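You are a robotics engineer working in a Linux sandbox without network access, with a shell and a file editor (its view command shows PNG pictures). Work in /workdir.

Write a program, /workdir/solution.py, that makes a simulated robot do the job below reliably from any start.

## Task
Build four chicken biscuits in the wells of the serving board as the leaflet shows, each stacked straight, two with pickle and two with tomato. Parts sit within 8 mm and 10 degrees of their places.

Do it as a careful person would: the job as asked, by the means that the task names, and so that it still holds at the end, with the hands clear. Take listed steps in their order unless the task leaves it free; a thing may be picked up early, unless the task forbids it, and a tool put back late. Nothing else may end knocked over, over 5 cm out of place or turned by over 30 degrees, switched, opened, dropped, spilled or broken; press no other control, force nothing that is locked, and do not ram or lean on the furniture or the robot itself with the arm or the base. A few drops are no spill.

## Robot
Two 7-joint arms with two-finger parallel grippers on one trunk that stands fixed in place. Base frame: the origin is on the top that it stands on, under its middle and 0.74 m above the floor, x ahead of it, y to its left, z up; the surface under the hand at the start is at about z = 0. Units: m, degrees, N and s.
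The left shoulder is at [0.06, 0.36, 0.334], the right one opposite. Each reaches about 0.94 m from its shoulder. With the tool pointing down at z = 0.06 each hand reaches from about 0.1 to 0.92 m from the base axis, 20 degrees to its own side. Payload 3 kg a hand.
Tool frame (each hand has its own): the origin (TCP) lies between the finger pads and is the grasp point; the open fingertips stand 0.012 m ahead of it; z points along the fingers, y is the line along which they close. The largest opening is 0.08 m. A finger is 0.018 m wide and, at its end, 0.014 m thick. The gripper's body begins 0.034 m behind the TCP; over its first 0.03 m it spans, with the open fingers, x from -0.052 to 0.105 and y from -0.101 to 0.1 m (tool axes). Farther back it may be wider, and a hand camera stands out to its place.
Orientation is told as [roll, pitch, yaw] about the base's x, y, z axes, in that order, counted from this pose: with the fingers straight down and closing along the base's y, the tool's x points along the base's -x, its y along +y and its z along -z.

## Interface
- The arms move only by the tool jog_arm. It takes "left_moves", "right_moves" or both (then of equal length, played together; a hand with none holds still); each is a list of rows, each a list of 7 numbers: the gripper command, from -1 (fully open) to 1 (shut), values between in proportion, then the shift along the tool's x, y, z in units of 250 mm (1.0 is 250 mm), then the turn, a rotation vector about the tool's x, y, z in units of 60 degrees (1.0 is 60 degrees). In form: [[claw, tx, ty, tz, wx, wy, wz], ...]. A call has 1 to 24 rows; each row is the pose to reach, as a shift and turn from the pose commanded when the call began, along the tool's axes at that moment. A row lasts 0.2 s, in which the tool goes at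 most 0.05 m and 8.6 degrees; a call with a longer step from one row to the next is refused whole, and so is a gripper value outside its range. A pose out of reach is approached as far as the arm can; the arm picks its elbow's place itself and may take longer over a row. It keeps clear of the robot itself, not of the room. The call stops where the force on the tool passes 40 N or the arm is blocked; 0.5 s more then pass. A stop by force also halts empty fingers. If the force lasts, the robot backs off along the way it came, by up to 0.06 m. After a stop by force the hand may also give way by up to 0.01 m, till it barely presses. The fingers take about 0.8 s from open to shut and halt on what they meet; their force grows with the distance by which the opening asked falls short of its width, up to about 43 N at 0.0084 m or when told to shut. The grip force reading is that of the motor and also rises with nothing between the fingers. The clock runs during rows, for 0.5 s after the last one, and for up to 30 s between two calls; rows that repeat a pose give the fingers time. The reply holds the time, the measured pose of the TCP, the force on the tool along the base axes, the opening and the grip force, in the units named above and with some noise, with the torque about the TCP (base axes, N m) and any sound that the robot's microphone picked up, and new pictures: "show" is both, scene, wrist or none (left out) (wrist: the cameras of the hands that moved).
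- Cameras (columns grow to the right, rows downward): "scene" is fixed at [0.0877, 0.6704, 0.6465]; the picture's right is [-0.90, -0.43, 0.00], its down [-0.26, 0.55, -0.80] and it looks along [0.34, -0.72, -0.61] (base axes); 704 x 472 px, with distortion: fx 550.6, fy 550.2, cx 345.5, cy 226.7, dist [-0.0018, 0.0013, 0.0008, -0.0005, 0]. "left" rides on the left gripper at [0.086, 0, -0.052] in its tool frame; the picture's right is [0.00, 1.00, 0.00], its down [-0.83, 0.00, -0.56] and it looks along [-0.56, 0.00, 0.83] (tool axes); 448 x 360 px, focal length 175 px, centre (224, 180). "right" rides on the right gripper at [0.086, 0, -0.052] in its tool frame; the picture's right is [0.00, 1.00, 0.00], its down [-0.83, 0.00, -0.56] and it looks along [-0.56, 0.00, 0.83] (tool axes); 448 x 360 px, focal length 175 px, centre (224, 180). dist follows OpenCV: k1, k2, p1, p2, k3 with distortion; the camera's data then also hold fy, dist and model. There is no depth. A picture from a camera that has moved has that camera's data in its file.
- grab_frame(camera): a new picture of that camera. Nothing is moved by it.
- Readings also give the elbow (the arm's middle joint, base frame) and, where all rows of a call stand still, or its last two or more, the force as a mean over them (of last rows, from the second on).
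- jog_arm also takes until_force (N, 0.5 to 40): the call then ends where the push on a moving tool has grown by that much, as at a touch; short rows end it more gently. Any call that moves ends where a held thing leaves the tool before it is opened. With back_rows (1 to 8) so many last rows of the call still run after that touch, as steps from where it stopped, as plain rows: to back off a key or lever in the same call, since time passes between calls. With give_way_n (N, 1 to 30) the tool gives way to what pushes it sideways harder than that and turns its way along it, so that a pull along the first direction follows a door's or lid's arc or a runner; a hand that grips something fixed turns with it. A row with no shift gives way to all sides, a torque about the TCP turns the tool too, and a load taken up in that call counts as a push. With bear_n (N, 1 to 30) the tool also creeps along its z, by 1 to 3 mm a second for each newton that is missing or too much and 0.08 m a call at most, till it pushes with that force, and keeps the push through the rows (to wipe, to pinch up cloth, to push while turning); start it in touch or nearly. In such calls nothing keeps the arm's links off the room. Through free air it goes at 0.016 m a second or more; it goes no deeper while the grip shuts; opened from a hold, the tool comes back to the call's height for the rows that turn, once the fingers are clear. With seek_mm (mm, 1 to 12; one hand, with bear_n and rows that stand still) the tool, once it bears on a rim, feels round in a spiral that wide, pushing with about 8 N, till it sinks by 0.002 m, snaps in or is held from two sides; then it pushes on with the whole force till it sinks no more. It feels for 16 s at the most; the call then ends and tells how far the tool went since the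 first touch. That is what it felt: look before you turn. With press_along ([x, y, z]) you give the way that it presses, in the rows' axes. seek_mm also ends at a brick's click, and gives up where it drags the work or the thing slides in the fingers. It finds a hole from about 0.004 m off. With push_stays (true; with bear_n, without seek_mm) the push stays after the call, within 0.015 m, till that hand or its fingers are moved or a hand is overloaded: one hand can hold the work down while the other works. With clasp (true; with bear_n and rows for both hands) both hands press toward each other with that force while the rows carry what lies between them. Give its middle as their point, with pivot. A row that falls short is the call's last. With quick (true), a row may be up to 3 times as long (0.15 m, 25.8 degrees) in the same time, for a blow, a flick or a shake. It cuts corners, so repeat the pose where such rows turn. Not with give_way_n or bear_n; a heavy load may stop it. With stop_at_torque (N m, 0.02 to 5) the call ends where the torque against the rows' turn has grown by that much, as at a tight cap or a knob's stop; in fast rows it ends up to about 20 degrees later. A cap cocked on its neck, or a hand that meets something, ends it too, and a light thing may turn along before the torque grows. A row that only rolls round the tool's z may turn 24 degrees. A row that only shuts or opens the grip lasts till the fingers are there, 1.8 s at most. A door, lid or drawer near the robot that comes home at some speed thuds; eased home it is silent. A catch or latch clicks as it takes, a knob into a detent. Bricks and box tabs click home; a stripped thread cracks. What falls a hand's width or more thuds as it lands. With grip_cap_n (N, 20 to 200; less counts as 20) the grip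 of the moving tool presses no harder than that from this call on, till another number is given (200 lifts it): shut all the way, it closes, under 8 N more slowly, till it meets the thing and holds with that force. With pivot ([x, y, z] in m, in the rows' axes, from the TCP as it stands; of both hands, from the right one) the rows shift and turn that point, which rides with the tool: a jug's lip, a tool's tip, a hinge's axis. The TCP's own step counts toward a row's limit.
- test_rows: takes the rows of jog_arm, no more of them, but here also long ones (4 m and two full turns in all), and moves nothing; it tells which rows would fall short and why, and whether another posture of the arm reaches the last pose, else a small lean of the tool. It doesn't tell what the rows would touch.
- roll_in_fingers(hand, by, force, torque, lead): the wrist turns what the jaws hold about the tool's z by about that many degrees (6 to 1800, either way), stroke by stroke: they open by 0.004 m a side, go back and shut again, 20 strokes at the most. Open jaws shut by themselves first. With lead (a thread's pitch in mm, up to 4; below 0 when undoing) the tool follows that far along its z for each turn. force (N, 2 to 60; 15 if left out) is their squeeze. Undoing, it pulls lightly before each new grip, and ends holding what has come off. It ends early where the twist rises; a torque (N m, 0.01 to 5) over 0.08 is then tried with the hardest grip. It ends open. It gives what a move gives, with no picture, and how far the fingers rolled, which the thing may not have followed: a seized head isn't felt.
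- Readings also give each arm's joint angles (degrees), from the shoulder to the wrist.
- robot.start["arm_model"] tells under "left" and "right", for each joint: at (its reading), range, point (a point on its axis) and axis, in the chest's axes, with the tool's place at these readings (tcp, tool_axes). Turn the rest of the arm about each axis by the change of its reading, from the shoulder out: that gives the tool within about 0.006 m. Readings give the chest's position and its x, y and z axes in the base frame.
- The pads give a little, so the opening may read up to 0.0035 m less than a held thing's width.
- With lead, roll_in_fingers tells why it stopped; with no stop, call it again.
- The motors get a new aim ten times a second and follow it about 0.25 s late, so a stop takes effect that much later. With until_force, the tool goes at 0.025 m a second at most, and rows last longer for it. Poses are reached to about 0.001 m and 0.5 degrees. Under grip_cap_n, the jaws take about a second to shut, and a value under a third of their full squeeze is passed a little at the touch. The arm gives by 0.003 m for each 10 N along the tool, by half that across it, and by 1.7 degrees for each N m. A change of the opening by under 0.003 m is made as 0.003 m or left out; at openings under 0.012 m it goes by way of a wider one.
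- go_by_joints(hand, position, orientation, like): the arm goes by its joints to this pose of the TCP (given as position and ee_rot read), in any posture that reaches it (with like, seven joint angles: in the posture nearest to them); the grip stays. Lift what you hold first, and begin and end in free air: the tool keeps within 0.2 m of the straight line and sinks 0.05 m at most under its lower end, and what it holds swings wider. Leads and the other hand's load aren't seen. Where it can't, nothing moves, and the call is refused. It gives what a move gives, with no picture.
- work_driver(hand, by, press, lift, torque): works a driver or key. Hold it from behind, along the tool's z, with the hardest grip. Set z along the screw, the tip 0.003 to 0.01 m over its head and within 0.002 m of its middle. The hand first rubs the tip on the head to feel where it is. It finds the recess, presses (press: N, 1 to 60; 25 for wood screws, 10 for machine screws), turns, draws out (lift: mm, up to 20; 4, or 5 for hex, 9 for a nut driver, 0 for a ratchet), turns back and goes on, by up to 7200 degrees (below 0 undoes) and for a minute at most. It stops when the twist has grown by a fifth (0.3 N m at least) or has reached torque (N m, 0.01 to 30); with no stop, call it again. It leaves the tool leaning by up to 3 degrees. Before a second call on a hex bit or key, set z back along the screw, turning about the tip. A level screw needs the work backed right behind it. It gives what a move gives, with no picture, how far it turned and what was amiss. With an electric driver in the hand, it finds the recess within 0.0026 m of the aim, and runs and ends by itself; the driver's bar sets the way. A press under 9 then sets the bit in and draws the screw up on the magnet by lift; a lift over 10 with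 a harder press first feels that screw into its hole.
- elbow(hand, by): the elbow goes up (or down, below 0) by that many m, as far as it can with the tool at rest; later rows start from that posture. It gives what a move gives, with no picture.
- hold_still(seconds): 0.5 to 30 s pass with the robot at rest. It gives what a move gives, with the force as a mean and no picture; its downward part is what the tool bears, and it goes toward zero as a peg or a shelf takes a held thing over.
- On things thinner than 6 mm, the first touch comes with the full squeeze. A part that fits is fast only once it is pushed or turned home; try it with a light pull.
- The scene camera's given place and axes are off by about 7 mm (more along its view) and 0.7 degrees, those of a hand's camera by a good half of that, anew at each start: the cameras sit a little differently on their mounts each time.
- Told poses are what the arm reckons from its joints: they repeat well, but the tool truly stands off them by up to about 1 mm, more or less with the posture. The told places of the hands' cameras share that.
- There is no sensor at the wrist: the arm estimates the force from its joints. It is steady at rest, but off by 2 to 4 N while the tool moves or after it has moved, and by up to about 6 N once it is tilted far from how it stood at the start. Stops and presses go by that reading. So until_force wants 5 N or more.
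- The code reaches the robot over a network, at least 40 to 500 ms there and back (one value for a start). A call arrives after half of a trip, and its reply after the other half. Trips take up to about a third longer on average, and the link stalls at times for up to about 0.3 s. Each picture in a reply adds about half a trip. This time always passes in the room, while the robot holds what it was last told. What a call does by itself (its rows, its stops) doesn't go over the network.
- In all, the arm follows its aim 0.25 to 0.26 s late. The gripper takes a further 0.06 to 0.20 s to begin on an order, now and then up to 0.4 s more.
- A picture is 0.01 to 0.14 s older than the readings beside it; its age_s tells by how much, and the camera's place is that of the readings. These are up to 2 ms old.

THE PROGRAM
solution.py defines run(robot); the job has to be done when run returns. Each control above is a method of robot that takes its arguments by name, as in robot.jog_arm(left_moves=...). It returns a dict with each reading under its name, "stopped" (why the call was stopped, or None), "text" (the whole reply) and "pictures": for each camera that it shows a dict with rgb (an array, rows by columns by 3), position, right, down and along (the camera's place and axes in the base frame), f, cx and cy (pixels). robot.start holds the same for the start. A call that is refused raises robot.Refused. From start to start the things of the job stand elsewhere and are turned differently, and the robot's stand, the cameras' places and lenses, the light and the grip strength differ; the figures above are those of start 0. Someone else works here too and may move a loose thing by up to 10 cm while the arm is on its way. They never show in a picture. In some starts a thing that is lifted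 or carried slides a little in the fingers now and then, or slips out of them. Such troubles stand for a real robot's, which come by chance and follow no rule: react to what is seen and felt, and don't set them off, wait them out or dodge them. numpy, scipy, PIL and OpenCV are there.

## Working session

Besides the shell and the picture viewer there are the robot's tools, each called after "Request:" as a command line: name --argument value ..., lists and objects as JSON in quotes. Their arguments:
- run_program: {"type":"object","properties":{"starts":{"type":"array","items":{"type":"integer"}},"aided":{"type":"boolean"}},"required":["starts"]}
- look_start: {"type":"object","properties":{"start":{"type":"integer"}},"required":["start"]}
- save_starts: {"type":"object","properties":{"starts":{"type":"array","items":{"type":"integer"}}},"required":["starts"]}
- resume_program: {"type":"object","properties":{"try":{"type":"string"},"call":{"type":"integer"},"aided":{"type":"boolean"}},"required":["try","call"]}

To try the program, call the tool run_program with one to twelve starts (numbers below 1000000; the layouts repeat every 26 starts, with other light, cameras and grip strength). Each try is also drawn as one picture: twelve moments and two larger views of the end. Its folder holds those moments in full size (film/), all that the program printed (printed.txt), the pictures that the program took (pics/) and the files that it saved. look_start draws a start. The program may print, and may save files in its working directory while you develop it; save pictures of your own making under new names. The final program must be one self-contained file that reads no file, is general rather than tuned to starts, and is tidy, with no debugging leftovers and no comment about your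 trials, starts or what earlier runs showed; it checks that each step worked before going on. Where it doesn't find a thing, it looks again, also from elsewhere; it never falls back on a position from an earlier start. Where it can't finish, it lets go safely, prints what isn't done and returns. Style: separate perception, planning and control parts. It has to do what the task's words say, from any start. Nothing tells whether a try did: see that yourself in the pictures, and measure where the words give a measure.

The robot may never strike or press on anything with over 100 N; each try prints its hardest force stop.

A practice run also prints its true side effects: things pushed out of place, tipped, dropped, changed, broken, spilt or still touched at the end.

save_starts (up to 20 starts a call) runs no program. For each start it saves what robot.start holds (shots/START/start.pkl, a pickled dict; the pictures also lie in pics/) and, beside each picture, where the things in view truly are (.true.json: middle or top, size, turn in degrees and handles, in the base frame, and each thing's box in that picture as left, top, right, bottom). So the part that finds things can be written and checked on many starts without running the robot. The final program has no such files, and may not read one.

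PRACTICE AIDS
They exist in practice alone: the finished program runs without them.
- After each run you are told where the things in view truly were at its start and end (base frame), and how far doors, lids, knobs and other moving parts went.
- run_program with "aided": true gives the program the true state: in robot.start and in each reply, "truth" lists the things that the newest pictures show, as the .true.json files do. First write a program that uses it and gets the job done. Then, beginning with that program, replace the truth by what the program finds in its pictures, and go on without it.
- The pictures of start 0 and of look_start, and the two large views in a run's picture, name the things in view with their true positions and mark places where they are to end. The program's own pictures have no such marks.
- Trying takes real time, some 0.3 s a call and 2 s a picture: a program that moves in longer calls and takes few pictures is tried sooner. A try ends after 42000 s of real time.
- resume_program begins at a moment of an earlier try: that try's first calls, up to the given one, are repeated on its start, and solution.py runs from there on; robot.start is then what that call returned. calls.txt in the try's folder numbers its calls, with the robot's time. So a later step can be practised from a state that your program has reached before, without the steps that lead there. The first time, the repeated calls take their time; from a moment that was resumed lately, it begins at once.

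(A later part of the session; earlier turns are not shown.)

```bash
cd /workdir && cat src/b_percept.py
```

```text
# ======================================================================================================
# Perception
# ======================================================================================================

GRID = 0.002                # cell size of the top views in which parts are sought

Sighting = namedtuple('Sighting', 'kind foot quality view')


@dataclass
class Mount:
    """How a hand camera differs from what is told: shift and turn in its own axes, and colour gains."""
    shift: np.ndarray = field(default_factory=lambda: np.zeros(3))
    turn: np.ndarray = field(default_factory=lambda: np.zeros(3))
    gains: np.ndarray = field(default_factory=lambda: np.ones(3))

    def balance_white(self, pictures):
        """Takes the trays, the brightest nearly grey things in view, as neutral."""
        pixels = np.concatenate([cv2.blur(p['rgb'], (5, 5))[:230:3, ::3].reshape(-1, 3) for p in pictures]) + 1.0
        pixels = pixels[pixels.max(axis=1) < 250]
        grey = pixels[:, 2] >= np.percentile(pixels[:, 2], 88)
        for _ in range(3):
            self.gains = np.median(pixels[grey, 1:2] / pixels[grey], axis=0)
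            tint = np.ptp(np.log(pixels * self.gains), axis=1)
            grey = (tint < 0.09) & (pixels[:, 1] > np.median(pixels[:, 1]))


class View:
    """A picture of a hand camera, with the pose and the opening that the hand had."""

    def __init__(self, picture, mount, tool, opening):
        self.picture, self.mount, self.tool, self.opening = picture, mount, tool, opening
        rgb = cv2.GaussianBlur((picture['rgb'] * mount.gains / 255.0).astype(np.float32), (0, 0), 0.7)
        self.lab = cv2.cvtColor(np.clip(rgb, 0, 1), cv2.COLOR_RGB2Lab) * np.float32([0.6, 1, 1])
        smooth = cv2.GaussianBlur(rgb, (0, 0), 0.8)
        self.value = smooth.max(axis=2)
        self.saturation = 1 - smooth.min(axis=2) / (self.value + 0.004)
        red, green, blue = cv2.split(smooth ** 2)       # in linear light, glare leaves the hue alone
        self.hue = np.degrees(np.arctan2(np.sqrt(3) * (green - blue), 2 * red - green - blue)).astype(np.float32)
        self.clear = self._past_fingers()

    @property
    def camera(self):
        told = np.array([self.picture[key] for key in ('right', 'down', 'along')])
        return Pose(self.picture['position'] + self.mount.shift @ told,
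                    Rotation.from_rotvec(self.mount.turn).as_matrix() @ told)

    def project(self, points):
        camera = self.camera
        local = (points - camera.position) @ camera.axes.T
        return local[..., :2] / np.maximum(local[..., 2:], 1e-3) * self.picture['f'] + (
            self.picture['cx'], self.picture['cy'])

    def hull(self, points):
        return cv2.convexHull(np.round(np.clip(self.project(points), -4000, 4000)).astype(np.int32))

    def _past_fingers(self):
        clear = np.ones(self.hue.shape, np.float32)
        clear[312:] = 0
        pad = [(x, y, z) for x in (-0.010, 0.010) for y in (0.0, 0.015) for z in (-0.012, 0.012)]
        link = [(x, y, z) for x in (-0.010, 0.016) for y, z in ((0.004, -0.012), (0.008, -0.045), (0.035, -0.030))]
        for side in (-1, 1):
            finger = (np.array(pad + link) + (0, self.opening / 2, 0)) * (1, side, 1)
            cv2.fillConvexPoly(clear, self.hull(self.tool.position + finger @ self.tool.axes.T), 0)
        return cv2.erode(clear, np.ones((5, 5), np.uint8), borderValue=0)

    def hide(self, points):
        """Marks what lies behind this convex body as unseen."""
        cv2.fillConvexPoly(self.clear, self.hull(points), 0)

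    def colour_match(self, kind):
        return ramps(self.hue, kind.hue, 2.5) * ramps(self.saturation, kind.saturation, 0.04)


def ramps(values, limits, softness):
    """1 well inside the limits, 0 well outside."""
    margin = np.minimum(values - limits[0], limits[1] - values)
    return np.clip(0.5 + margin / (2 * softness), 0, 1).astype(np.float32)


def sample(image, pixels):
    pixels = np.clip(pixels, -100, 2000).astype(np.float32)
    return cv2.remap(image, pixels[..., 0], pixels[..., 1], cv2.INTER_LINEAR, borderValue=0)


def grid_round(centre, reach, cell):
    steps = np.arange(-np.ceil(reach / cell), np.ceil(reach / cell) + 1) * cell
    return np.stack(np.meshgrid(centre[0] + steps, centre[1] + steps, indexing='ij'), axis=-1)


def body_points(kind, foot, count=48):
    return np.concatenate([foot + at_height(circle(count) * radius, height) for radius, height in kind.profile])


def silhouette(view, kind, foot):
    """Points on a part's outline, their outward normals in the picture and the trust that each deserves."""
    points = body_points(kind, foot)
    order = cv2.convexHull(view.project(points).astype(np.float32), returnPoints=False).ravel()
    points = points[order]
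    pixels = view.project(points)
    along = np.roll(pixels, -1, axis=0) - np.roll(pixels, 1, axis=0)
    normals = along[:, ::-1] * (1, -1) / (np.linalg.norm(along, axis=1, keepdims=True) + 1e-9)
    normals *= np.sign(np.sum(normals * (pixels - pixels.mean(0)), axis=1, keepdims=True))
    in_contact_shadow = order < 48
    return points, normals, np.where(in_contact_shadow, 0.25, 1.0)


def cross_sections(view, image, pixels, normals, half_length):
    """The image along each normal, at half-pixel steps, and whether nothing hides the middle of each."""
    offsets = np.arange(-half_length, half_length + 0.01, 0.5)
    lines = pixels[:, None] + normals[:, None] * offsets[:, None]
    seen = sample(view.clear, lines[:, np.abs(offsets) <= 2]).min(axis=1) > 0.99
    return offsets, sample(image, lines), seen


def strongest_near(offsets, response, expected, window):
    """For each cross-section the place and the height of the peak that lies near the expected place."""
    near = np.abs(offsets - expected[:, None]) <= np.reshape(window, (-1, 1))
    near[:, [0, -1]] = False
    index = np.clip(np.argmax(np.where(near, response, -np.inf), axis=1), 1, len(offsets) - 2)
    before, peak, after = (response[np.arange(len(index)), index + step] for step in (-1, 0, 1))
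    is_peak = (peak >= before) & (peak >= after)
    shift = 0.25 * (after - before) / np.maximum(2 * peak - before - after, 1e-6)
    return offsets[index] + np.where(is_peak, shift, 0), np.where(is_peak, peak, 0)


def robust_solve(jacobian, measured, weights, start, scale):
    solution = np.array(start, float)
    for _ in range(6):
        trust = weights / (1 + ((measured - jacobian @ solution) / scale) ** 2)
        normal = jacobian.T @ (jacobian * trust[:, None])
        solution = np.linalg.solve(normal + 1e-3 * np.eye(len(solution)), jacobian.T @ (trust * measured))
    return solution


def fit_outline(view, kind, foot, reach=0.004, directions=np.eye(3)[:2]):
    """Shifts a part along two directions till its outline lies on colour edges. Gives a Sighting or None."""
    quality = 0.0
    for search in (reach, 0.001):
        points, normals, trust = silhouette(view, kind, foot)
        pixels = view.project(points)
        jacobian = np.stack([np.sum((view.project(points + 1e-3 * d) - pixels) * normals, axis=1) / 1e-3
                             for d in directions], axis=1)
        per_mm = view.picture['f'] / np.linalg.norm(foot - view.camera.position) / 1000
        half_length = np.ceil(np.linalg.norm(jacobian, axis=1).max() * search * 1.5 + 2.5 * per_mm + 3)
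        offsets, colours, seen = cross_sections(view, view.lab, pixels, normals, min(half_length, 60))
        if np.sum(trust * seen) < 0.5 * np.sum(trust):
            return None
        jacobian, trust = jacobian[seen], trust[seen]
        edge = np.linalg.norm(ndimage.gaussian_filter1d(colours[seen], 1.2, axis=1, order=1), axis=2) * 2
        shifts = grid_round((0, 0), search, 0.0005).reshape(-1, 2)
        index = np.clip(np.round((shifts @ jacobian.T - offsets[0]) * 2).astype(int), 0, len(offsets) - 1)
        blurred = ndimage.gaussian_filter1d(np.sqrt(edge), max(1.0, 1.5 * per_mm), axis=1)
        shift = shifts[np.argmax(blurred[np.arange(len(trust)), index] @ trust)]
        measured, strength = strongest_near(offsets, edge, jacobian @ shift, 1.0 + 2.0 * per_mm)
        found = np.clip(strength / 2.5, 0, 1)
        shift = robust_solve(jacobian, measured, trust * found, shift, 0.4 + 1.0 * per_mm)
        misfit = (measured - jacobian @ shift) / (0.7 + 1.8 * per_mm)
        inner, outer = (colours[seen][np.arange(len(trust)), np.searchsorted(offsets[1:], measured + gap)]
                        for gap in (-1.5 - 1.5 * per_mm, 1.5 + 1.5 * per_mm))
        contrast = np.clip(np.linalg.norm(inner - outer, axis=1) / 9.0, 0, 1)
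        quality = float(np.sum(trust * (found > 0) * contrast * np.exp(-misfit ** 2)) / np.sum(trust))
        foot = foot + shift @ directions
    return Sighting(kind, foot, quality, view)


def face_match(view, kind, foot):
    """The share of a part's top face that has the colour of its kind."""
    spots = np.stack([circle(12) * kind.diameter * share for share in (0.12, 0.25, 0.37)])
    pixels = view.project(foot + at_height(spots, kind.height))
    seen = sample(view.clear, pixels) > 0.99
    return float(np.sum(sample(view.colour_match(kind), pixels) * seen) / max(seen.sum(), 18))


def disc_kernel(radius):
    cells = grid_round((0, 0), radius, GRID)
    kernel = (np.linalg.norm(cells, axis=-1) <= radius).astype(np.float32)
    return kernel / kernel.sum()


def find_parts(view, kind, floor, centre, reach):
    """All parts of a kind that lie flat at this height within reach of the centre, best first."""
    radius = kind.diameter / 2
    cells = grid_round(centre, reach + radius + 0.01, GRID)
    pixels = view.project(at_height(cells, floor + kind.profile[-2][1]))
    seen = (sample(view.clear, pixels) > 0.99).astype(np.float32)
    face = disc_kernel(0.8 * radius)
    share_seen = cv2.filter2D(seen, -1, face)
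    filled = cv2.filter2D(sample(view.colour_match(kind), pixels) * seen, -1, face) / np.maximum(share_seen, 0.6)

    lab = sample(view.lab, pixels)
    contrast, count = np.zeros_like(seen), np.zeros_like(seen)
    for way in circle(24):
        inner, outer = (tuple(-np.round(way * (radius + gap) / GRID).astype(int)) for gap in (-0.004, 0.004))
        both = np.roll(seen, inner, (0, 1)) * np.roll(seen, outer, (0, 1))
        step = np.linalg.norm(np.roll(lab, inner, (0, 1)) - np.roll(lab, outer, (0, 1)), axis=-1)
        contrast += both * np.minimum(step / 10.0, 1)
        count += both
    score = cv2.GaussianBlur(filled * contrast / np.maximum(count, 14), (0, 0), 1.0)
    score[np.linalg.norm(cells - centre[:2], axis=-1) > reach] = 0

    peaks = np.argwhere((score > 0.55) & (score == ndimage.maximum_filter(score, int(radius / GRID) | 1)))
    fits = [fit_outline(view, kind, at_height(cells[i, j], floor)) for i, j in peaks]
    sightings = []
    for fit in sorted((f for f in fits if f and f.quality > 0.5), key=lambda f: -f.quality):
        if all(distance(fit.foot, other.foot) > radius for other in sightings):
            sightings.append(fit)
    return sightings


def calibrate_mount(mount, tracks):
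    """Adjusts the mount till the sightings of each part, taken from different poses, agree.

    Gives the disagreement that is left, in pixels."""
    middles = [[s.foot + UP * s.kind.profile[-2][1] for s in track] for track in tracks]
    pixels = [[s.view.project(m) for s, m in zip(track, points)] for track, points in zip(tracks, middles)]
    start = np.array([np.mean(points, axis=0) for points in middles])

    def residuals(unknowns):
        mount.shift, mount.turn = unknowns[:3] / 1000, np.radians(unknowns[3:6])
        places = start + at_height(unknowns[6:].reshape(-1, 2) / 1000, 0.0)
        errors = [s.view.project(place) - pixel for track, seen, place in zip(tracks, pixels, places)
                  for s, pixel in zip(track, seen)]
        return np.concatenate(errors + [unknowns[:3] * 0.06, unknowns[3:6] * 0.8])

    guess = np.concatenate([mount.shift * 1000, np.degrees(mount.turn), np.zeros(2 * len(tracks))])
    best = least_squares(residuals, guess, loss='cauchy', f_scale=0.7)
    return float(np.median(np.abs(residuals(best.x)[:-6])))


def board_likeness(view):
    """The board's wood is redder than the table's."""
    return ramps(view.hue, (4, 24), 4.5) * ramps(view.saturation, (0.15, 2), 0.04) * 2 - 1


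def tray_likeness(view):
    return ramps(view.saturation, (-1, 0.18), 0.08) * 2 - 1


Slab = namedtuple('Slab', 'outline top likeness')       # likeness: +1 on the thing, -1 beside it
BOARD = Slab(BOARD_OUTLINE, BOARD_TOP, board_likeness)
TRAY = Slab(TRAY_HALF_SIZE * [(-1, -1), (1, -1), (1, 1), (-1, 1)], TRAY_RIM, tray_likeness)


def points_along(outline):
    """Points on the straight stretches of an outline, with their outward normals."""
    points, normals = [], []
    for first, last in zip(outline, np.roll(outline, -1, axis=0)):
        length = np.linalg.norm(last - first)
        for gone in np.arange(0.012, length - 0.010, 0.006):
            points.append(first + (last - first) * gone / length)
            normals.append((last - first)[::-1] * (1, -1) / length)
    return np.array(points), np.array(normals)


def fit_slab(view, slab, frame):
    """Shifts and turns the board or a tray till its outline lies on its edge. Gives the frame and the quality."""
    rim, outward = points_along(slab.outline)
    likeness = slab.likeness(view)
    quality = 0.0
    for search in (0.008, 0.004, 0.002):
        flat, ways = frame.to_base(rim), outward @ frame.turn
        side_in_view = np.sum((view.camera.position[:2] - flat) * ways, axis=1) > 0
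        points = at_height(flat, np.where(side_in_view, 0.0, slab.top))
        pixels = view.project(points)
        along = view.project(points + at_height(ways[:, ::-1] * (-1e-3, 1e-3), 0.0)) - pixels
        across = (view.project(points + at_height(ways * 1e-3, 0.0)) - pixels) / 1e-3
        normals = along[:, ::-1] * (1, -1) / (np.linalg.norm(along, axis=1, keepdims=True) + 1e-9)
        gain = np.sum(normals * across, axis=1)
        normals, gain = normals * np.sign(gain)[:, None], np.abs(gain) + 1e-6
        offsets, sections, seen = cross_sections(view, likeness, pixels, normals, 24)
        fall = ndimage.gaussian_filter1d(sections, 2.5, axis=1, order=1) * -2
        measured, strength = strongest_near(offsets, fall, np.zeros(len(rim)), 1.5 + gain * search)
        found = seen * (strength > 0.18)
        lever = rim[:, 0] * outward[:, 1] - rim[:, 1] * outward[:, 0]
        jacobian = np.column_stack([ways, lever / 0.1])
        weights = found * np.where(side_in_view, 0.5, 1.0)
        if np.linalg.eigvalsh(jacobian.T @ (jacobian * weights[:, None]))[0] < 3:
            return frame, 0.0
        step = robust_solve(jacobian, measured / gain, weights, np.zeros(3), search / 3)
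        frame = Frame(frame.x + step[0], frame.y + step[1], frame.yaw + np.degrees(step[2] / 0.1))
        quality = float(np.sum(found * (np.abs(measured / gain - jacobian @ step) < 0.0025)) / seen.sum())
    return frame, quality


def find_slab(view, slab, centre, reach):
    """Seeks the board or a tray at any turn within reach of the centre. Gives its Frame or None."""
    cell, half = 0.005, 0.2
    cells = grid_round(centre, reach + half, cell)
    pixels = view.project(at_height(cells, 0.012))
    likeness = sample(slab.likeness(view), pixels) * (sample(view.clear, pixels) > 0.99)
    size = len(grid_round((0, 0), half, cell))
    band = np.ones((7, 7), np.uint8)
    best_score, best = -np.inf, None
    for yaw in range(0, 360, 3):
        corners = Frame(0.0, 0.0, yaw).to_base(slab.outline)[:, ::-1] / cell + size // 2
        shape = cv2.fillPoly(np.zeros((size, size), np.float32), [np.round(corners * 16).astype(np.int32)], 1, shift=4)
        template = 2 * shape - cv2.dilate(shape, band) - 0.8 * cv2.erode(shape, band)
        scores = cv2.matchTemplate(likeness, template, cv2.TM_CCORR)
        i, j = np.unravel_index(np.argmax(scores), scores.shape)
        if scores[i, j] > best_score:
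            best_score, best = scores[i, j], Frame(*cells[i + size // 2, j + size // 2], wrapped(yaw))
    frame, quality = fit_slab(view, slab, best)
    return frame if quality > 0.55 else None


def find_cobs(view, centre, reach):
    """Points on the table over which something yellow stands as tall as a corn cob."""
    yellow = ramps(view.hue, (36, 54), 2.0) * ramps(view.saturation, (0.5, 2), 0.05)
    yellow = cv2.morphologyEx(yellow, cv2.MORPH_CLOSE, np.ones((9, 9), np.uint8))
    cells = grid_round(centre, reach, 0.005)
    column = np.min([sample(yellow, view.project(at_height(cells, z))) for z in (0.015, 0.03, 0.045)], axis=0)
    return cells[cv2.morphologyEx(column, cv2.MORPH_OPEN, np.ones((3, 3), np.uint8)) > 0.5]
```

```bash
cd /workdir && cat src/c_plan.py src/d_control.py
```

```text
# ======================================================================================================
# Planning
# ======================================================================================================

SIDES = {'left': 1, 'right': -1}
SHOULDER = np.array([0.06, 0.36])
COLUMN_RADIUS = 0.085       # of the arm's own foot under its shoulder
FOLD_WITHIN = 0.305         # nearer to its column the hand picks only with the wrist folded over
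NEAREST_REACH = 0.155       # with the hand upright; each degree of outward lean gains a millimetre
FINGER_TIP = 0.012
JAW_GAP = 0.008             # the jaws pass a part opened this much wider than it is
FINGER_SPOTS = np.array([(x, y) for x in (-0.009, 0.0, 0.009) for y in (0.0, 0.007, 0.014)])
BODY_SPOTS = np.array([(x, y, -0.034) for x in (-0.04, 0.0, 0.04) for y in (-0.101, -0.05, 0.0, 0.05, 0.101)]
                      + [(x, y, -0.04) for x in (0.07, 0.105) for y in (-0.022, 0.022)])

Grasp = namedtuple('Grasp', 'offset yaw lean folded cost')      # offset: from the part's foot to the TCP


@dataclass(eq=False)
class Part:
    kind: Kind
    foot: np.ndarray

    @property
    def top(self):
        return self.foot[2] + self.kind.height


@dataclass
class World:
    """What is known of the table."""
    board: Frame = None
    trays: dict = field(default_factory=dict)
    cobs: np.ndarray = field(default_factory=lambda: np.zeros((0, 2)))
    loose: list = field(default_factory=list)
    stacks: list = field(default_factory=lambda: [[] for _ in WELLS])

    @property
    def parts(self):
        return self.loose + [part for stack in self.stacks for part in stack]

    def place_in(self, well, level):
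        """Where the foot of a stack's part belongs."""
        height = WELL_FLOOR + sum(kind.height for kind in recipe(well)[:level])
        return at_height(self.board.to_base(WELLS[well]), height)

    def move_board(self, frame):
        """What is stacked on the board goes with it."""
        if self.board and abs(wrapped(frame.yaw - self.board.yaw)) < 90:
            for part in (part for stack in self.stacks for part in stack):
                part.foot = at_height(frame.to_base(self.board.to_own(part.foot)), part.foot[2])
        self.board = frame

    def floor_at(self, xy):
        if outline_gap(self.board.to_own(xy), BOARD_OUTLINE) < 0:
            in_well = np.linalg.norm(WELLS - self.board.to_own(xy), axis=1).min() < 0.004
            return WELL_FLOOR if in_well else BOARD_TOP
        if any(np.all(np.abs(tray.to_own(xy)) < TRAY_HALF_SIZE) for tray in self.trays.values()):
            return TRAY_FLOOR
        return 0.0

    def clearance(self, points, ignoring):
        """The least level gap between these points and whatever stands as high as they lie."""
        gaps = [0.1]
        for point in points:
            low = point[2] - 0.002
            gaps += [distance(point, part.foot) - part.kind.diameter / 2 for part in self.parts
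                     if part is not ignoring and part.top > low]
            if low < TRAY_RIM:
                gaps += [abs(outline_gap(tray.to_own(point), TRAY.outline) + TRAY_RIM_WIDTH / 2) - TRAY_RIM_WIDTH / 2
                         for tray in self.trays.values()]
            if point[2] < BOARD_TOP:
                gaps.append(outline_gap(self.board.to_own(point), BOARD_OUTLINE))
            if low < COB_TOP and len(self.cobs):
                gaps.append(np.linalg.norm(self.cobs - point[:2], axis=1).min() - 0.005)
        return min(gaps)

    def carry_height(self):
        """For the TCP, so that a held part passes over everything on the board and the trays."""
        return max([BOARD_TOP] + [part.top for part in self.parts]) + 0.04


def recipe(well):
    return BASE, CHICKEN, WELL_SLICES[well], CROWN


def outline_gap(xy, outline):
    """Below zero inside the outline."""
    return -cv2.pointPolygonTest((outline * 1000).astype(np.float32), (xy[0] * 1000.0, xy[1] * 1000.0), True) / 1000


def shoulder_of(hand):
    return SHOULDER * (1, SIDES[hand])


def hand_pose(position, yaw=0.0, lean=0.0):
    """At yaw 0 the camera is on the robot's side of the fingers; a lean above 0 raises the camera."""
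    turn = Rotation.from_euler('ZY', (yaw, lean), degrees=True).as_matrix()
    return Pose(np.array(position, float), turn @ FINGERS_DOWN)


def own_side_pose(hand, x, y, z, yaw=0.0, lean=0.0):
    """A pose told for the left hand, mirrored for the right one."""
    return hand_pose((x, SIDES[hand] * y, z), SIDES[hand] * yaw, lean)


def raised(pose, z):
    return Pose(at_height(pose.position, z), pose.axes)


def path_between(start, goal, shoulder, step):
    """Poses along the straight line, bent outward where it would pass too near the arm's own column."""
    turn = Rotation.from_matrix(goal.axes @ start.axes.T).as_rotvec(degrees=True)
    count = int(max(1, np.ceil(np.linalg.norm(goal.position - start.position) / step),
                    np.ceil(np.linalg.norm(turn) / 7.5)))
    nearest = min(distance(start.position, shoulder), distance(goal.position, shoulder), 0.32)
    poses = []
    for share in np.arange(1, count + 1) / count:
        position = start.position + share * (goal.position - start.position)
        position[:2] = shoulder + (position[:2] - shoulder) * max(1.0, nearest / distance(position, shoulder))
        poses.append(Pose(position, Rotation.from_rotvec(share * turn, degrees=True).as_matrix() @ start.axes))
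    return poses


def plan_grasps(world, hand, part):
    """Ways to take a part by its rim, the best first."""
    shoulder = shoulder_of(hand)
    radius, outward = distance(part.foot, shoulder), bearing(part.foot[:2] - shoulder)
    folded = bool(radius < FOLD_WITHIN and abs(outward) < 72 and part.foot[2] < WELL_FLOOR)
    stances = [(0.0, 0.0)]
    if folded and radius < 0.175:
        stances += [(0.005, 0.0), (0.006, -8.0), (0.007, -15.0), (0.008, -19.0), (0.010, -23.0)]
    grasps = []
    for off_centre, lean in stances:
        for turn in np.arange(-80, 81, 10.0):
            yaw = turn + (outward + 180 if folded else 0)
            lift = part.kind.grasp_height + 0.009 * np.sin(np.radians(-lean))
            offset = at_height(-heading(yaw) * off_centre, lift)
            pose = hand_pose(part.foot + offset, yaw, lean)
            if distance(pose.position, shoulder) > NEAREST_REACH + lean / 1000:
                cost = abs(turn) / 90 + off_centre * 100 - lean / 4 + crowding(world, hand, part, pose)
                grasps.append(Grasp(offset, yaw, lean, folded, cost))
    return sorted(grasps, key=lambda grasp: grasp.cost)


def crowding(world, hand, part, pose):
    """Grows as the fingers or the hand come near anything but the part."""
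    finger = at_height(FINGER_SPOTS + (0, (part.kind.diameter + JAW_GAP) / 2), FINGER_TIP)
    fingers = pose.position + np.concatenate([finger, finger * (1, -1, 1)]) @ pose.axes.T
    body = pose.position + BODY_SPOTS @ pose.axes.T
    to_column = np.linalg.norm(body[:, :2] - shoulder_of(hand), axis=1).min() - COLUMN_RADIUS
    to_post = body[:, 0].min() - 0.09 if np.abs(body[:, 1]).min() < 0.05 else 0.1
    to_leaflet = max(0.51, part.foot[0] + 0.055) - body[:, 0].max()
    finger_gap = world.clearance(fingers, part)
    body_gap = min(world.clearance(body, part), to_column, to_post, to_leaflet)
    return (max(0.0, 0.005 - finger_gap) / 0.004) ** 2 + (max(0.0, 0.015 - body_gap) / 0.008) ** 2


def plan_placing_yaws(world, hand, part, place):
    """Turns of the hand for setting a part down, the best first."""
    def cost(yaw):
        pose = hand_pose(place + UP * part.kind.grasp_height, yaw)
        return abs(yaw) / 90 + crowding(world, hand, Part(part.kind, place), pose)
    return sorted(SIDES[hand] * np.arange(-90, 46, 15.0), key=cost)


def free_spot(world, hand, part):
    """A clear place on the same floor, as near as may be, where the part can be taken with the hand upright."""
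    spots = [at_height(xy, part.foot[2]) for xy in grid_round(part.foot, 0.12, 0.01).reshape(-1, 2)
             if distance(xy, shoulder_of(hand)) > 0.19 and world.floor_at(xy) == part.foot[2]]
    for spot in sorted(spots, key=lambda spot: distance(spot, part.foot)):
        if world.clearance(spot + at_height(circle(16) * part.kind.diameter / 2, 0.001), part) > 0.016:
            return spot
    return None


# ======================================================================================================
# Control
# ======================================================================================================

FULL_OPENING = 0.08
SQUEEZE = 0.0022            # the smallest change of the opening that the jaws make; it holds without denting
MAX_ROWS = 24


class Trouble(Exception):
    """A step did not work, and the job has to look again."""


class Hand:
    """One arm with its gripper and its camera."""

    def __init__(self, robot, name):
        self.robot, self.name = robot, name
        self.reading = robot.start
        self.asked_opening = FULL_OPENING
        self.mount = Mount()
        self.folded = False

    @property
    def pose(self):
        turn = Rotation.from_euler('xyz', self.reading[self.name + '_ee_rot'], degrees=True).as_matrix()
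        return Pose(np.array(self.reading[self.name + '_position'], float), turn @ FINGERS_DOWN)

    @property
    def opening(self):
        return self.reading[self.name + '_grip_width']

    @property
    def grip_force(self):
        return self.reading[self.name + '_gripper_force']

    def _rows(self, poses):
        here = self.pose
        claw = 1 - 2 * self.asked_opening / FULL_OPENING
        rows = [[claw, *((pose.position - here.position) @ here.axes / 0.25),
                 *(Rotation.from_matrix(here.axes.T @ pose.axes).as_rotvec(degrees=True) / 60)] for pose in poses]
        return {self.name + '_moves': np.array(rows).tolist()}

    def can_reach(self, *poses):
        return 'every row is in reach' in self.robot.test_rows(**self._rows(poses))['text']

    def move(self, *goals, step=0.04, **options):
        """Goes through the goals, and on where a call only ended because a held part seemed to leave."""
        goals = list(goals)
        for _ in range(8 + len(goals)):
            path, ends = [], []
            for goal in goals:
                path += path_between(path[-1] if path else self.pose, goal, shoulder_of(self.name), step)
                ends.append(len(path))
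            rows = (path + path[-1:])[:MAX_ROWS]
            self.reading = self.robot.jog_arm(**self._rows(rows), **options)
            stopped = self.reading['stopped']
            if stopped and 'left the tool' not in stopped:
                raise Trouble(f'the {self.name} hand was stopped: {stopped}')
            if stopped:
                self.on_leaving()
            elif len(path) < MAX_ROWS:
                break
            done = np.argmin([pose_gap(self.pose, pose) for pose in rows]) + 1
            goals = [goal for goal, end in zip(goals, ends) if end > done] or goals[-1:]
        if pose_gap(self.pose, goals[-1]) > 0.006:
            raise Trouble(f'the {self.name} hand did not reach its goal')

    def on_leaving(self):
        self.lost_at = self.pose

    def grip(self, opening):
        self.asked_opening = float(opening)
        self.reading = self.robot.jog_arm(**self._rows([self.pose]))

    def squeeze(self, kind):
        """Closes almost up to the part, then by the least step."""
        for closer in (0.0, 0.0007, 0.0014, 0.0021):
            self.grip(kind.diameter + kind.pre_gap - closer)
            self.grip(self.opening - SQUEEZE)
            if kind.height < 0.01 or self.grip_force > 1.7:
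                return
            self.grip(kind.diameter + JAW_GAP)
        raise Trouble(f'the jaws did not meet a {kind.name}')

    def photograph(self):
        return self.robot.grab_frame(camera=self.name)['pictures'][self.name], self.pose, self.opening

    def look(self):
        picture, pose, opening = self.photograph()
        return View(picture, self.mount, pose, opening)

    def set_folded(self, folded):
        """Folds the wrist over or back. That happens in the free air beside the board."""
        if folded == self.folded:
            return
        shoulder = shoulder_of('left')
        gates = {False: (own_side_pose(self.name, *(shoulder + 0.35 * heading(-25)), 0.14, -25),
                         [25, -10, 0, 165, 0, 25, 0]),
                 True: (own_side_pose(self.name, *(shoulder + 0.28 * heading(-20)), 0.105, 160),
                        [58, 13, -45, 147, -157, -25, -27])}
        entry, (goal, posture) = gates[self.folded][0], gates[folded]
        level = self.pose.position[2]
        self.move(raised(entry, min(max(level, 0.06), entry.position[2]) if self.folded else entry.position[2]), entry,
                  step=0.03)
        orientation = Rotation.from_matrix(goal.axes @ FINGERS_DOWN).as_euler('xyz', degrees=True)
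        for _ in range(4):
            self.reading = self.robot.go_by_joints(hand=self.name, position=goal.position.tolist(),
                                                   orientation=orientation.tolist(), like=posture)
            if pose_gap(self.pose, goal) < 0.006:
                self.folded = folded
                return
            self.on_leaving()
        raise Trouble(f'the {self.name} wrist did not turn over')


def pose_gap(a, b):
    """A degree counts as a millimetre."""
    turn = Rotation.from_matrix(a.axes.T @ b.axes).magnitude()
    return float(np.linalg.norm(a.position - b.position) + np.degrees(turn) / 1000)
```

```bash
cd /workdir && cat src/e_job.py src/z_dev.py tmp/dev.py tmp/kin.py
```

```text
# ======================================================================================================
# The job
# ======================================================================================================

PARK = (0.40, 0.38, 0.25)
TRAY_VIEW = (0.34, 0.26, 0.19, 0, 30)
BOARD_VIEW = (0.34, 0.02, 0.19, 0, 30)
CALIBRATION_VIEWS = (TRAY_VIEW, (0.37, 0.30, 0.13, 45, 20), (0.33, 0.20, 0.13, -55, 20), BOARD_VIEW)
HOVER = 0.036               # over the grasp
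GUARD_FORCE = 10


def group_sightings(sightings):
    tracks = []
    for sighting in sightings:
        for track in tracks:
            if track[0].kind is sighting.kind and distance(track[0].foot, sighting.foot) < 0.025:
                track.append(sighting)
                break
        else:
            tracks.append([sighting])
    return tracks


class Job:
    def __init__(self, robot):
        self.robot = robot
        self.hands = {name: Hand(robot, name) for name in SIDES}
        self.world = World()

    # ---------------------------------------------------------------------------------------- looking

    def park(self, hand):
        hand.set_folded(False)
        pose = own_side_pose(hand.name, *PARK)
        hand.move(raised(pose, max(PARK[2], hand.pose.position[2])), pose, step=0.045)

    def calibrate(self, hand):
        shots = []
        for pose in CALIBRATION_VIEWS:
            hand.move(own_side_pose(hand.name, *pose))
            shots.append(hand.photograph())
        hand.mount.balance_white([picture for picture, _, _ in shots[:3]])
        centre = np.array([0.3, 0.25 * SIDES[hand.name]])
        for _ in range(3):
            views = [View(picture, hand.mount, pose, opening) for picture, pose, opening in shots]
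            tracks = group_sightings([s for view in views for kind in KINDS if kind.hand == hand.name
                                      for s in find_parts(view, kind, TRAY_FLOOR, centre, 0.28) if s.quality > 0.65])
            tracks = [track for track in tracks if len(track) > 1]
            calibrate_mount(hand.mount, tracks)
        self.world.move_board(find_slab(views[-1], BOARD, np.array([0.28, 0.0]), 0.2))
        self.world.trays[hand.name] = find_slab(views[0], TRAY, centre, 0.15)
        if hand.name == 'right':
            self.world.cobs = find_cobs(views[0], centre, 0.35)
        self.world.loose += [Part(track[0].kind, np.median([s.foot for s in track], axis=0)) for track in tracks]

    def look_at_board(self, hand, held=None):
        hand.set_folded(False)
        hand.move(raised(hand.pose, max(hand.pose.position[2], self.world.carry_height())),
                  own_side_pose(hand.name, *BOARD_VIEW))
        view = hand.look()
        board = find_slab(view, BOARD, np.array([0.28, 0.0]), 0.2)
        if board is None:
            raise Trouble('the board was not found')
        self.world.move_board(board)
        return view

    def look_for_loose(self, hand, kind):
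        hand.set_folded(False)
        hand.grip(FULL_OPENING)
        world = self.world
        sightings = []
        for pose in (TRAY_VIEW, (0.36, 0.14, 0.21, 0, 30), BOARD_VIEW):
            hand.move(raised(hand.pose, max(hand.pose.position[2], world.carry_height())),
                      own_side_pose(hand.name, *pose))
            view = hand.look()
            for floor in (0.0, TRAY_FLOOR, BOARD_TOP):
                sightings += [s for s in find_parts(view, kind, floor, np.array([0.3, 0.1 * SIDES[hand.name]]), 0.38)
                              if abs(world.floor_at(s.foot) - floor) < 0.0035 and s.quality > 0.65]
        world.loose = [part for part in world.loose if part.kind is not kind]
        for track in group_sightings(sightings):
            foot = np.median([s.foot for s in track], axis=0)
            if all(distance(foot, part.foot) > 0.02 for part in world.parts):
                world.loose.append(Part(kind, foot))

    # ---------------------------------------------------------------------------------------- handling

    def travel(self, hand, goal, step=0.04):
        """Up, across and down to a pose in the free air."""
        height = 0.06 if hand.folded else self.world.carry_height()
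        here = hand.pose
        goals = [raised(here, height)] if here.position[2] < height - 0.005 else []
        if goal.position[2] < height - 0.005 or (hand.folded and here.position[2] > height + 0.005):
            goals += [raised(here, height)] * hand.folded + [raised(goal, height)]
        hand.move(*goals, goal, step=step)

    def choose_grasp(self, hand, part):
        grasps = plan_grasps(self.world, hand.name, part)
        hand.set_folded(grasps[0].folded)
        for grasp in grasps[:60]:
            pose = hand_pose(part.foot + grasp.offset, grasp.yaw, grasp.lean)
            if hand.can_reach(raised(pose, pose.position[2] + HOVER), pose):
                return grasp
        raise Trouble(f'a {part.kind.name} is out of reach')

    def pick(self, hand, part):
        """Takes the part and lifts it a little. Gives the grasp."""
        kind = part.kind
        for _ in range(4):
            grasp = self.choose_grasp(hand, part)
            hand.asked_opening = kind.diameter + JAW_GAP
            self.travel(hand, hand_pose(part.foot + grasp.offset + UP * HOVER, grasp.yaw, grasp.lean))
            sightings = find_parts(hand.look(), kind, part.foot[2], part.foot, 0.02)
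            if not sightings:
                raise Trouble(f'a {kind.name} is no longer where it was')
            moved, part.foot = distance(sightings[0].foot, part.foot), sightings[0].foot
            if moved < 0.006:
                break
        pose = hand_pose(part.foot + grasp.offset, grasp.yaw, grasp.lean)
        above = raised(pose, pose.position[2] + HOVER)
        hand.move(raised(pose, part.top + FINGER_TIP + 0.008))
        hand.move(pose, step=0.005, until_force=GUARD_FORCE)
        hand.look()
        hand.squeeze(kind)
        hand.look()
        hand.move(above, step=0.012)
        return grasp

    def held_offset(self, view, kind, grasp):
        """From the held part's foot to the TCP, in the tool's axes."""
        foot = view.tool.position + view.tool.axes @ (self.nominal)
        return fit_outline(view, kind, foot, 0.008, view.tool.axes.T[:2])

    def set_down(self, hand, kind, pose):
        hand.move(raised(pose, pose.position[2] + 0.012), step=0.02)
        hand.move(raised(pose, pose.position[2] + 0.0005), step=0.004, until_force=GUARD_FORCE)
        hand.look()
        hand.grip(kind.diameter + JAW_GAP)
        hand.move(raised(pose, pose.position[2] + HOVER), step=0.015)

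    def bring(self, hand, part, well, level):
        world, kind = self.world, part.kind
        grasp = self.pick(hand, part)
        if grasp.lean:
            spot = free_spot(world, hand.name, part)
            pose = hand_pose(spot + grasp.offset, grasp.yaw, grasp.lean)
            hand.move(raised(pose, pose.position[2] + HOVER), step=0.02)
            self.set_down(hand, kind, pose)
            part.foot = spot
            grasp = self.pick(hand, part)
        world.loose.remove(part)
        hand.look()
        offset = -grasp.offset @ hand.pose.axes
        hand.set_folded(False)
        place = world.place_in(well, level)
        for yaw in plan_placing_yaws(world, hand.name, part, place):
            pose = hand_pose(place, yaw)
            pose = Pose(place - pose.axes @ offset, pose.axes)
            over = Pose(pose.position + at_height(heading(yaw) * 0.025, 0.045), pose.axes)
            if hand.can_reach(over, pose):
                break
        self.travel(hand, over, step=0.03)
        view = hand.look()
        held = fit_outline(view, kind, view.tool.position + view.tool.axes @ offset, 0.008, view.tool.axes.T[:2])
        if held is None or held.quality < 0.45 or (hand.grip_force < 0.6 and (face_match(view, kind, held.foot) < 0.8 or held.quality < 0.7)):
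            raise Trouble(f'a {kind.name} was lost')
        offset = (held.foot - view.tool.position) @ view.tool.axes * (1, 0, 1)
        pose = Pose(place - pose.axes @ offset, pose.axes)
        hand.move(raised(pose, over.position[2]))
        self.set_down(hand, kind, pose)
        hand.move(over)
        sightings = find_parts(hand.look(), kind, place[2], place, 0.02)
        if not sightings:
            raise Trouble(f'a {kind.name} is not on its stack')
        part.foot = sightings[0].foot
        world.stacks[well].append(part)

    def build_layer(self, level):
        world = self.world
        hand = self.hands[recipe(0)[level].hand]
        self.look_at_board(hand)
        for _ in range(8):
            wells = [well for well, stack in enumerate(world.stacks) if len(stack) == level]
            if not wells:
                break
            kinds = [recipe(well)[level] for well in wells]
            parts = [part for part in world.loose if part.kind in kinds]
            if not parts:
                self.look_for_loose(hand, kinds[0])
                continue
            part = max(parts, key=lambda part: distance(part.foot, shoulder_of(hand.name)))
            well = max((w for w, kind in zip(wells, kinds) if kind is part.kind),
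                       key=lambda w: distance(world.place_in(w, level), shoulder_of(hand.name)))
            try:
                self.bring(hand, part, well, level)
            except Trouble as trouble:
                self.note(trouble)
                hand.look()
                self.look_for_loose(hand, part.kind)
        self.look_at_board(hand)
        self.park(hand)

    def note(self, trouble):
        print(trouble)

    def do(self):
        for hand in self.hands.values():
            self.park(hand)
        for name in ('right', 'left'):
            self.calibrate(self.hands[name])
            if name == 'right':
                self.park(self.hands[name])
        for level in range(4):
            self.build_layer(level)


def run(robot):
    Job(robot).do()


# ---------------- development recorder (not part of the final program)
import pickle as _pk, sys as _sys, traceback as _tb
_out = open('out.txt', 'w')
def say(*a): print(*a, file=_out, flush=True)
_REC = []
_TN = {'biscuit base': BASE, 'biscuit crown': CROWN, 'fried chicken round': CHICKEN, 'tomato slice': TOMATO, 'pickle slice': PICKLE}
class _Spy:
    def __init__(s, r): s._r = r; s.start = r.start; s.Refused = r.Refused; s.n = 0; s.t = 0; s.truth = None
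    def __getattr__(s, name):
        f = getattr(s._r, name)
        def call(**k):
            s.n += 1
            L = f(**k)
            s.t = L.get('time_s', s.t)
            if L.get('truth') is not None and L.get('pictures'): s.truth = L['truth']
            who = _sys._getframe(1); chain = []
            while who and len(chain) < 4: chain.append(who.f_code.co_name); who = who.f_back
            if name == 'jog_arm' and 'squeeze' in chain: say('      sq', [L[h + '_grip_width'] for h in SIDES if h + '_moves' in k], [L[h + '_gripper_force'] for h in SIDES if h + '_moves' in k])
            odd = [x for x in L if 'reach' in x or 'sound' in x]
            if name != 'test_rows' and (L.get('stopped') or odd):
                h = k.get('hand') or [x for x in k if 'moves' in x][0].split('_')[0]
                say('  !! call', s.n, name, '<'.join(chain), 't', s.t, L.get('stopped'), [(x, L[x]) for x in odd], L.get(h + '_position'), L.get(h + '_contact_force'))
            return L
        return call
_photo = Hand.photograph
def _photograph(self):
    res = _photo(self); spy = self.robot
    who = _sys._getframe(1)
    if who.f_code.co_name == 'look': who = who.f_back
    tag = '%s:%d' % (who.f_code.co_name, who.f_lineno); pose = res[1]
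    kind = who.f_locals.get('kind')
    _REC.append(dict(n=spy.n, t=spy.t, tag=tag, hand=self.name, pic=res[0], pos=pose.position, axes=pose.axes, opening=res[2], truth=spy.truth,
                     kind=getattr(kind, 'name', None), mount=(self.mount.shift, self.mount.turn, self.mount.gains)))
    msg = ''
    T = [t for t in spy.truth or [] if t['name'] in _TN and (kind is None or _TN[t['name']] is kind)]
    if T and kind:
        t = min(T, key=lambda t: np.linalg.norm(np.array(t['centre']) - pose.position))
        rel = (np.array(t['centre']) - pose.position) @ pose.axes * 1000
        msg = '%s %s rel %s tilt %s size %s' % (t['name'][-8:], t['centre'], rel.round(1).tolist(), t['tilt'], t['size'])
    say('   ', spy.n, tag, 't %.0f' % spy.t, self.name[0], pose.position.round(4).tolist(), 'w', res[2], 'F', self.reading[self.name + '_gripper_force'], msg)
    return res
Hand.photograph = _photograph
Job.note = lambda self, e: say('TROUBLE', self.robot.n, e)
_choose = Job.choose_grasp
def _cg(self, hand, part):
    g = _choose(self, hand, part)
    say('  grasp', part.kind.name, part.foot.round(4).tolist(), 'r %.3f' % distance(part.foot, shoulder_of(hand.name)), 'off %.0f yaw %.0f lean %.0f fold %d cost %.2f' % (np.hypot(*g.offset[:2]) * 1000, g.yaw, g.lean, g.folded, g.cost))
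    return g
Job.choose_grasp = _cg
_run = run
def run(robot):
    try: _run(_Spy(robot))
    except Exception: say(_tb.format_exc())
    for r in _REC: r['pic'] = dict(r['pic'], rgb=cv2.imencode('.png', r['pic']['rgb'])[1])
    _pk.dump(_REC, open('rec.pkl', 'wb'))
import pickle,glob,time,sys,numpy as np,cv2
exec(open('/workdir/src/a_common.py').read()+open('/workdir/src/b_percept.py').read()+open('/workdir/src/c_plan.py').read())
NAME={'biscuit base':BASE,'biscuit crown':CROWN,'fried chicken round':CHICKEN,'tomato slice':TOMATO,'pickle slice':PICKLE}
def toolpose(p,rpy): return Pose(np.array(p),Rotation.from_euler('xyz',rpy,degrees=True).as_matrix()@FINGERS_DOWN)
def trueboard(T):
    for t in T:
        if 'board' in t['name']:
            yaw=t['yaw']+90; c=np.array(t['centre'][:2])-0.035*heading(yaw); return Frame(c[0],c[1],wrapped(yaw))
def draw(v,sights=(),board=None,s=2):
    im=v.picture['rgb'][...,::-1].copy(); im[v.clear<1]=im[v.clear<1]//2+(60,0,0)
    im=cv2.resize(im,None,fx=s,fy=s,interpolation=cv2.INTER_CUBIC)
    for x in sights:
        P,n,w=silhouette(v,x.kind,x.foot)
        for p,ww in zip(v.project(P),w): cv2.circle(im,tuple(((p+.5)*s-.5).round().astype(int).tolist()),1,(0,255,0) if ww==1 else (255,0,255),-1)
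        cv2.putText(im,'%s %.2f'%(x.kind.name.split()[-2 if 'slice' in x.kind.name or 'round' in x.kind.name else -1][:3],x.quality),tuple((v.project(x.foot)*s-(20,0)).astype(int).tolist()),0,0.4,(255,0,0),1)
    if board:
        cv2.polylines(im,[((v.project(at_height(board.to_base(BOARD_OUTLINE),BOARD_TOP))+.5)*s).astype(np.int32)],True,(0,255,255),1)
    return im
def sheet(ims,cols,out='/workdir/tmp/a.png'):
    ims=list(ims)
    while len(ims)%cols: ims.append(ims[0]*0)
    cv2.imwrite(out,np.vstack([np.hstack(ims[i:i+cols]) for i in range(0,len(ims),cols)]))
KN={k.name:k for k in KINDS}
def load(run):
    R=pickle.load(open(f'/workdir/runs/{run}/rec.pkl','rb'))
    for r in R: r['pic']['rgb']=cv2.imdecode(r['pic']['rgb'],1)
    return R
def view(r,mount=None): return View(r['pic'],Mount(*(mount or r['mount'])),Pose(r['pos'],r['axes']),r['opening'])
def label(im,s): cv2.putText(im,s,(4,im.shape[0]-8),0,0.5,(0,255,0),1); return im
def face_fill(v,k,foot):
    P=foot+at_height(np.concatenate([circle(12)*k.diameter*f for f in (0.12,0.25,0.37)]),k.height); px=v.project(P); ok=sample(v.clear,px[None])[0]>0.99
    return float(sample(v.colour_match(k),px[None])[0][ok].mean())
import numpy as np,pickle
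from scipy.spatial.transform import Rotation as Rot
from scipy.optimize import least_squares
R0=np.diag([-1.,1.,-1.])
def rodr(a,t):
    K=np.array([[0,-a[2],a[1]],[a[2],0,-a[0]],[-a[1],a[0],0]]); return np.eye(3)+np.sin(t)*K+(1-np.cos(t))*K@K
class Arm:
    def __init__(s,start,h):
        m=start['arm_model'][h]; C=np.array(start['chest axes']).T; o=np.array(start['chest position'])
        s.at=np.array(m['at']); s.lim=np.array(m['range']); s.pt=np.array(m['point'])@C.T+o
        s.ax=np.array(m['axis'])@C.T; s.ax/=np.linalg.norm(s.ax,axis=1)[:,None]
        s.tcp=C@m['tcp']+o; s.R=C@np.array(m['tool_axes']).T
    def fk(s,q):
        R=np.eye(3); t=np.zeros(3); P=[];A=[]
        for p,a,d in zip(s.pt,s.ax,np.radians(q-s.at)):
            P.append(R@p+t); A.append(R@a)
            r=rodr(a,d); t=t+R@(p-r@p); R=R@r
        return R@s.tcp+t,R@s.R,np.array(P),np.array(A)
    def ik(s,p,R,q0,fix=None):
        q=np.array(q0,float)
        for it in range(60):
            tp,tR,P,A=s.fk(q)
            e=np.r_[p-tp,0.3*Rot.from_matrix(R@tR.T).as_rotvec()]
            if np.linalg.norm(e)<1e-4: return q
            J=np.r_[np.cross(A,tp-P).T,0.3*A.T]
            if fix is not None: J[:,fix]=0
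            d=J.T@np.linalg.solve(J@J.T+1e-4*np.eye(6),e)
            d*=min(1,0.3/np.abs(d).max()); q=np.clip(q+np.degrees(d),s.lim[:,0]+1,s.lim[:,1]-1)
        return None
def tool(yaw,lean=0,dirn=0):
    """lean: hand leans toward azimuth dirn"""
    a=np.radians(dirn); return rodr(np.array([-np.sin(a),np.cos(a),0]),np.radians(lean))@rodr(np.array([0,0,1.]),np.radians(yaw))@R0
```

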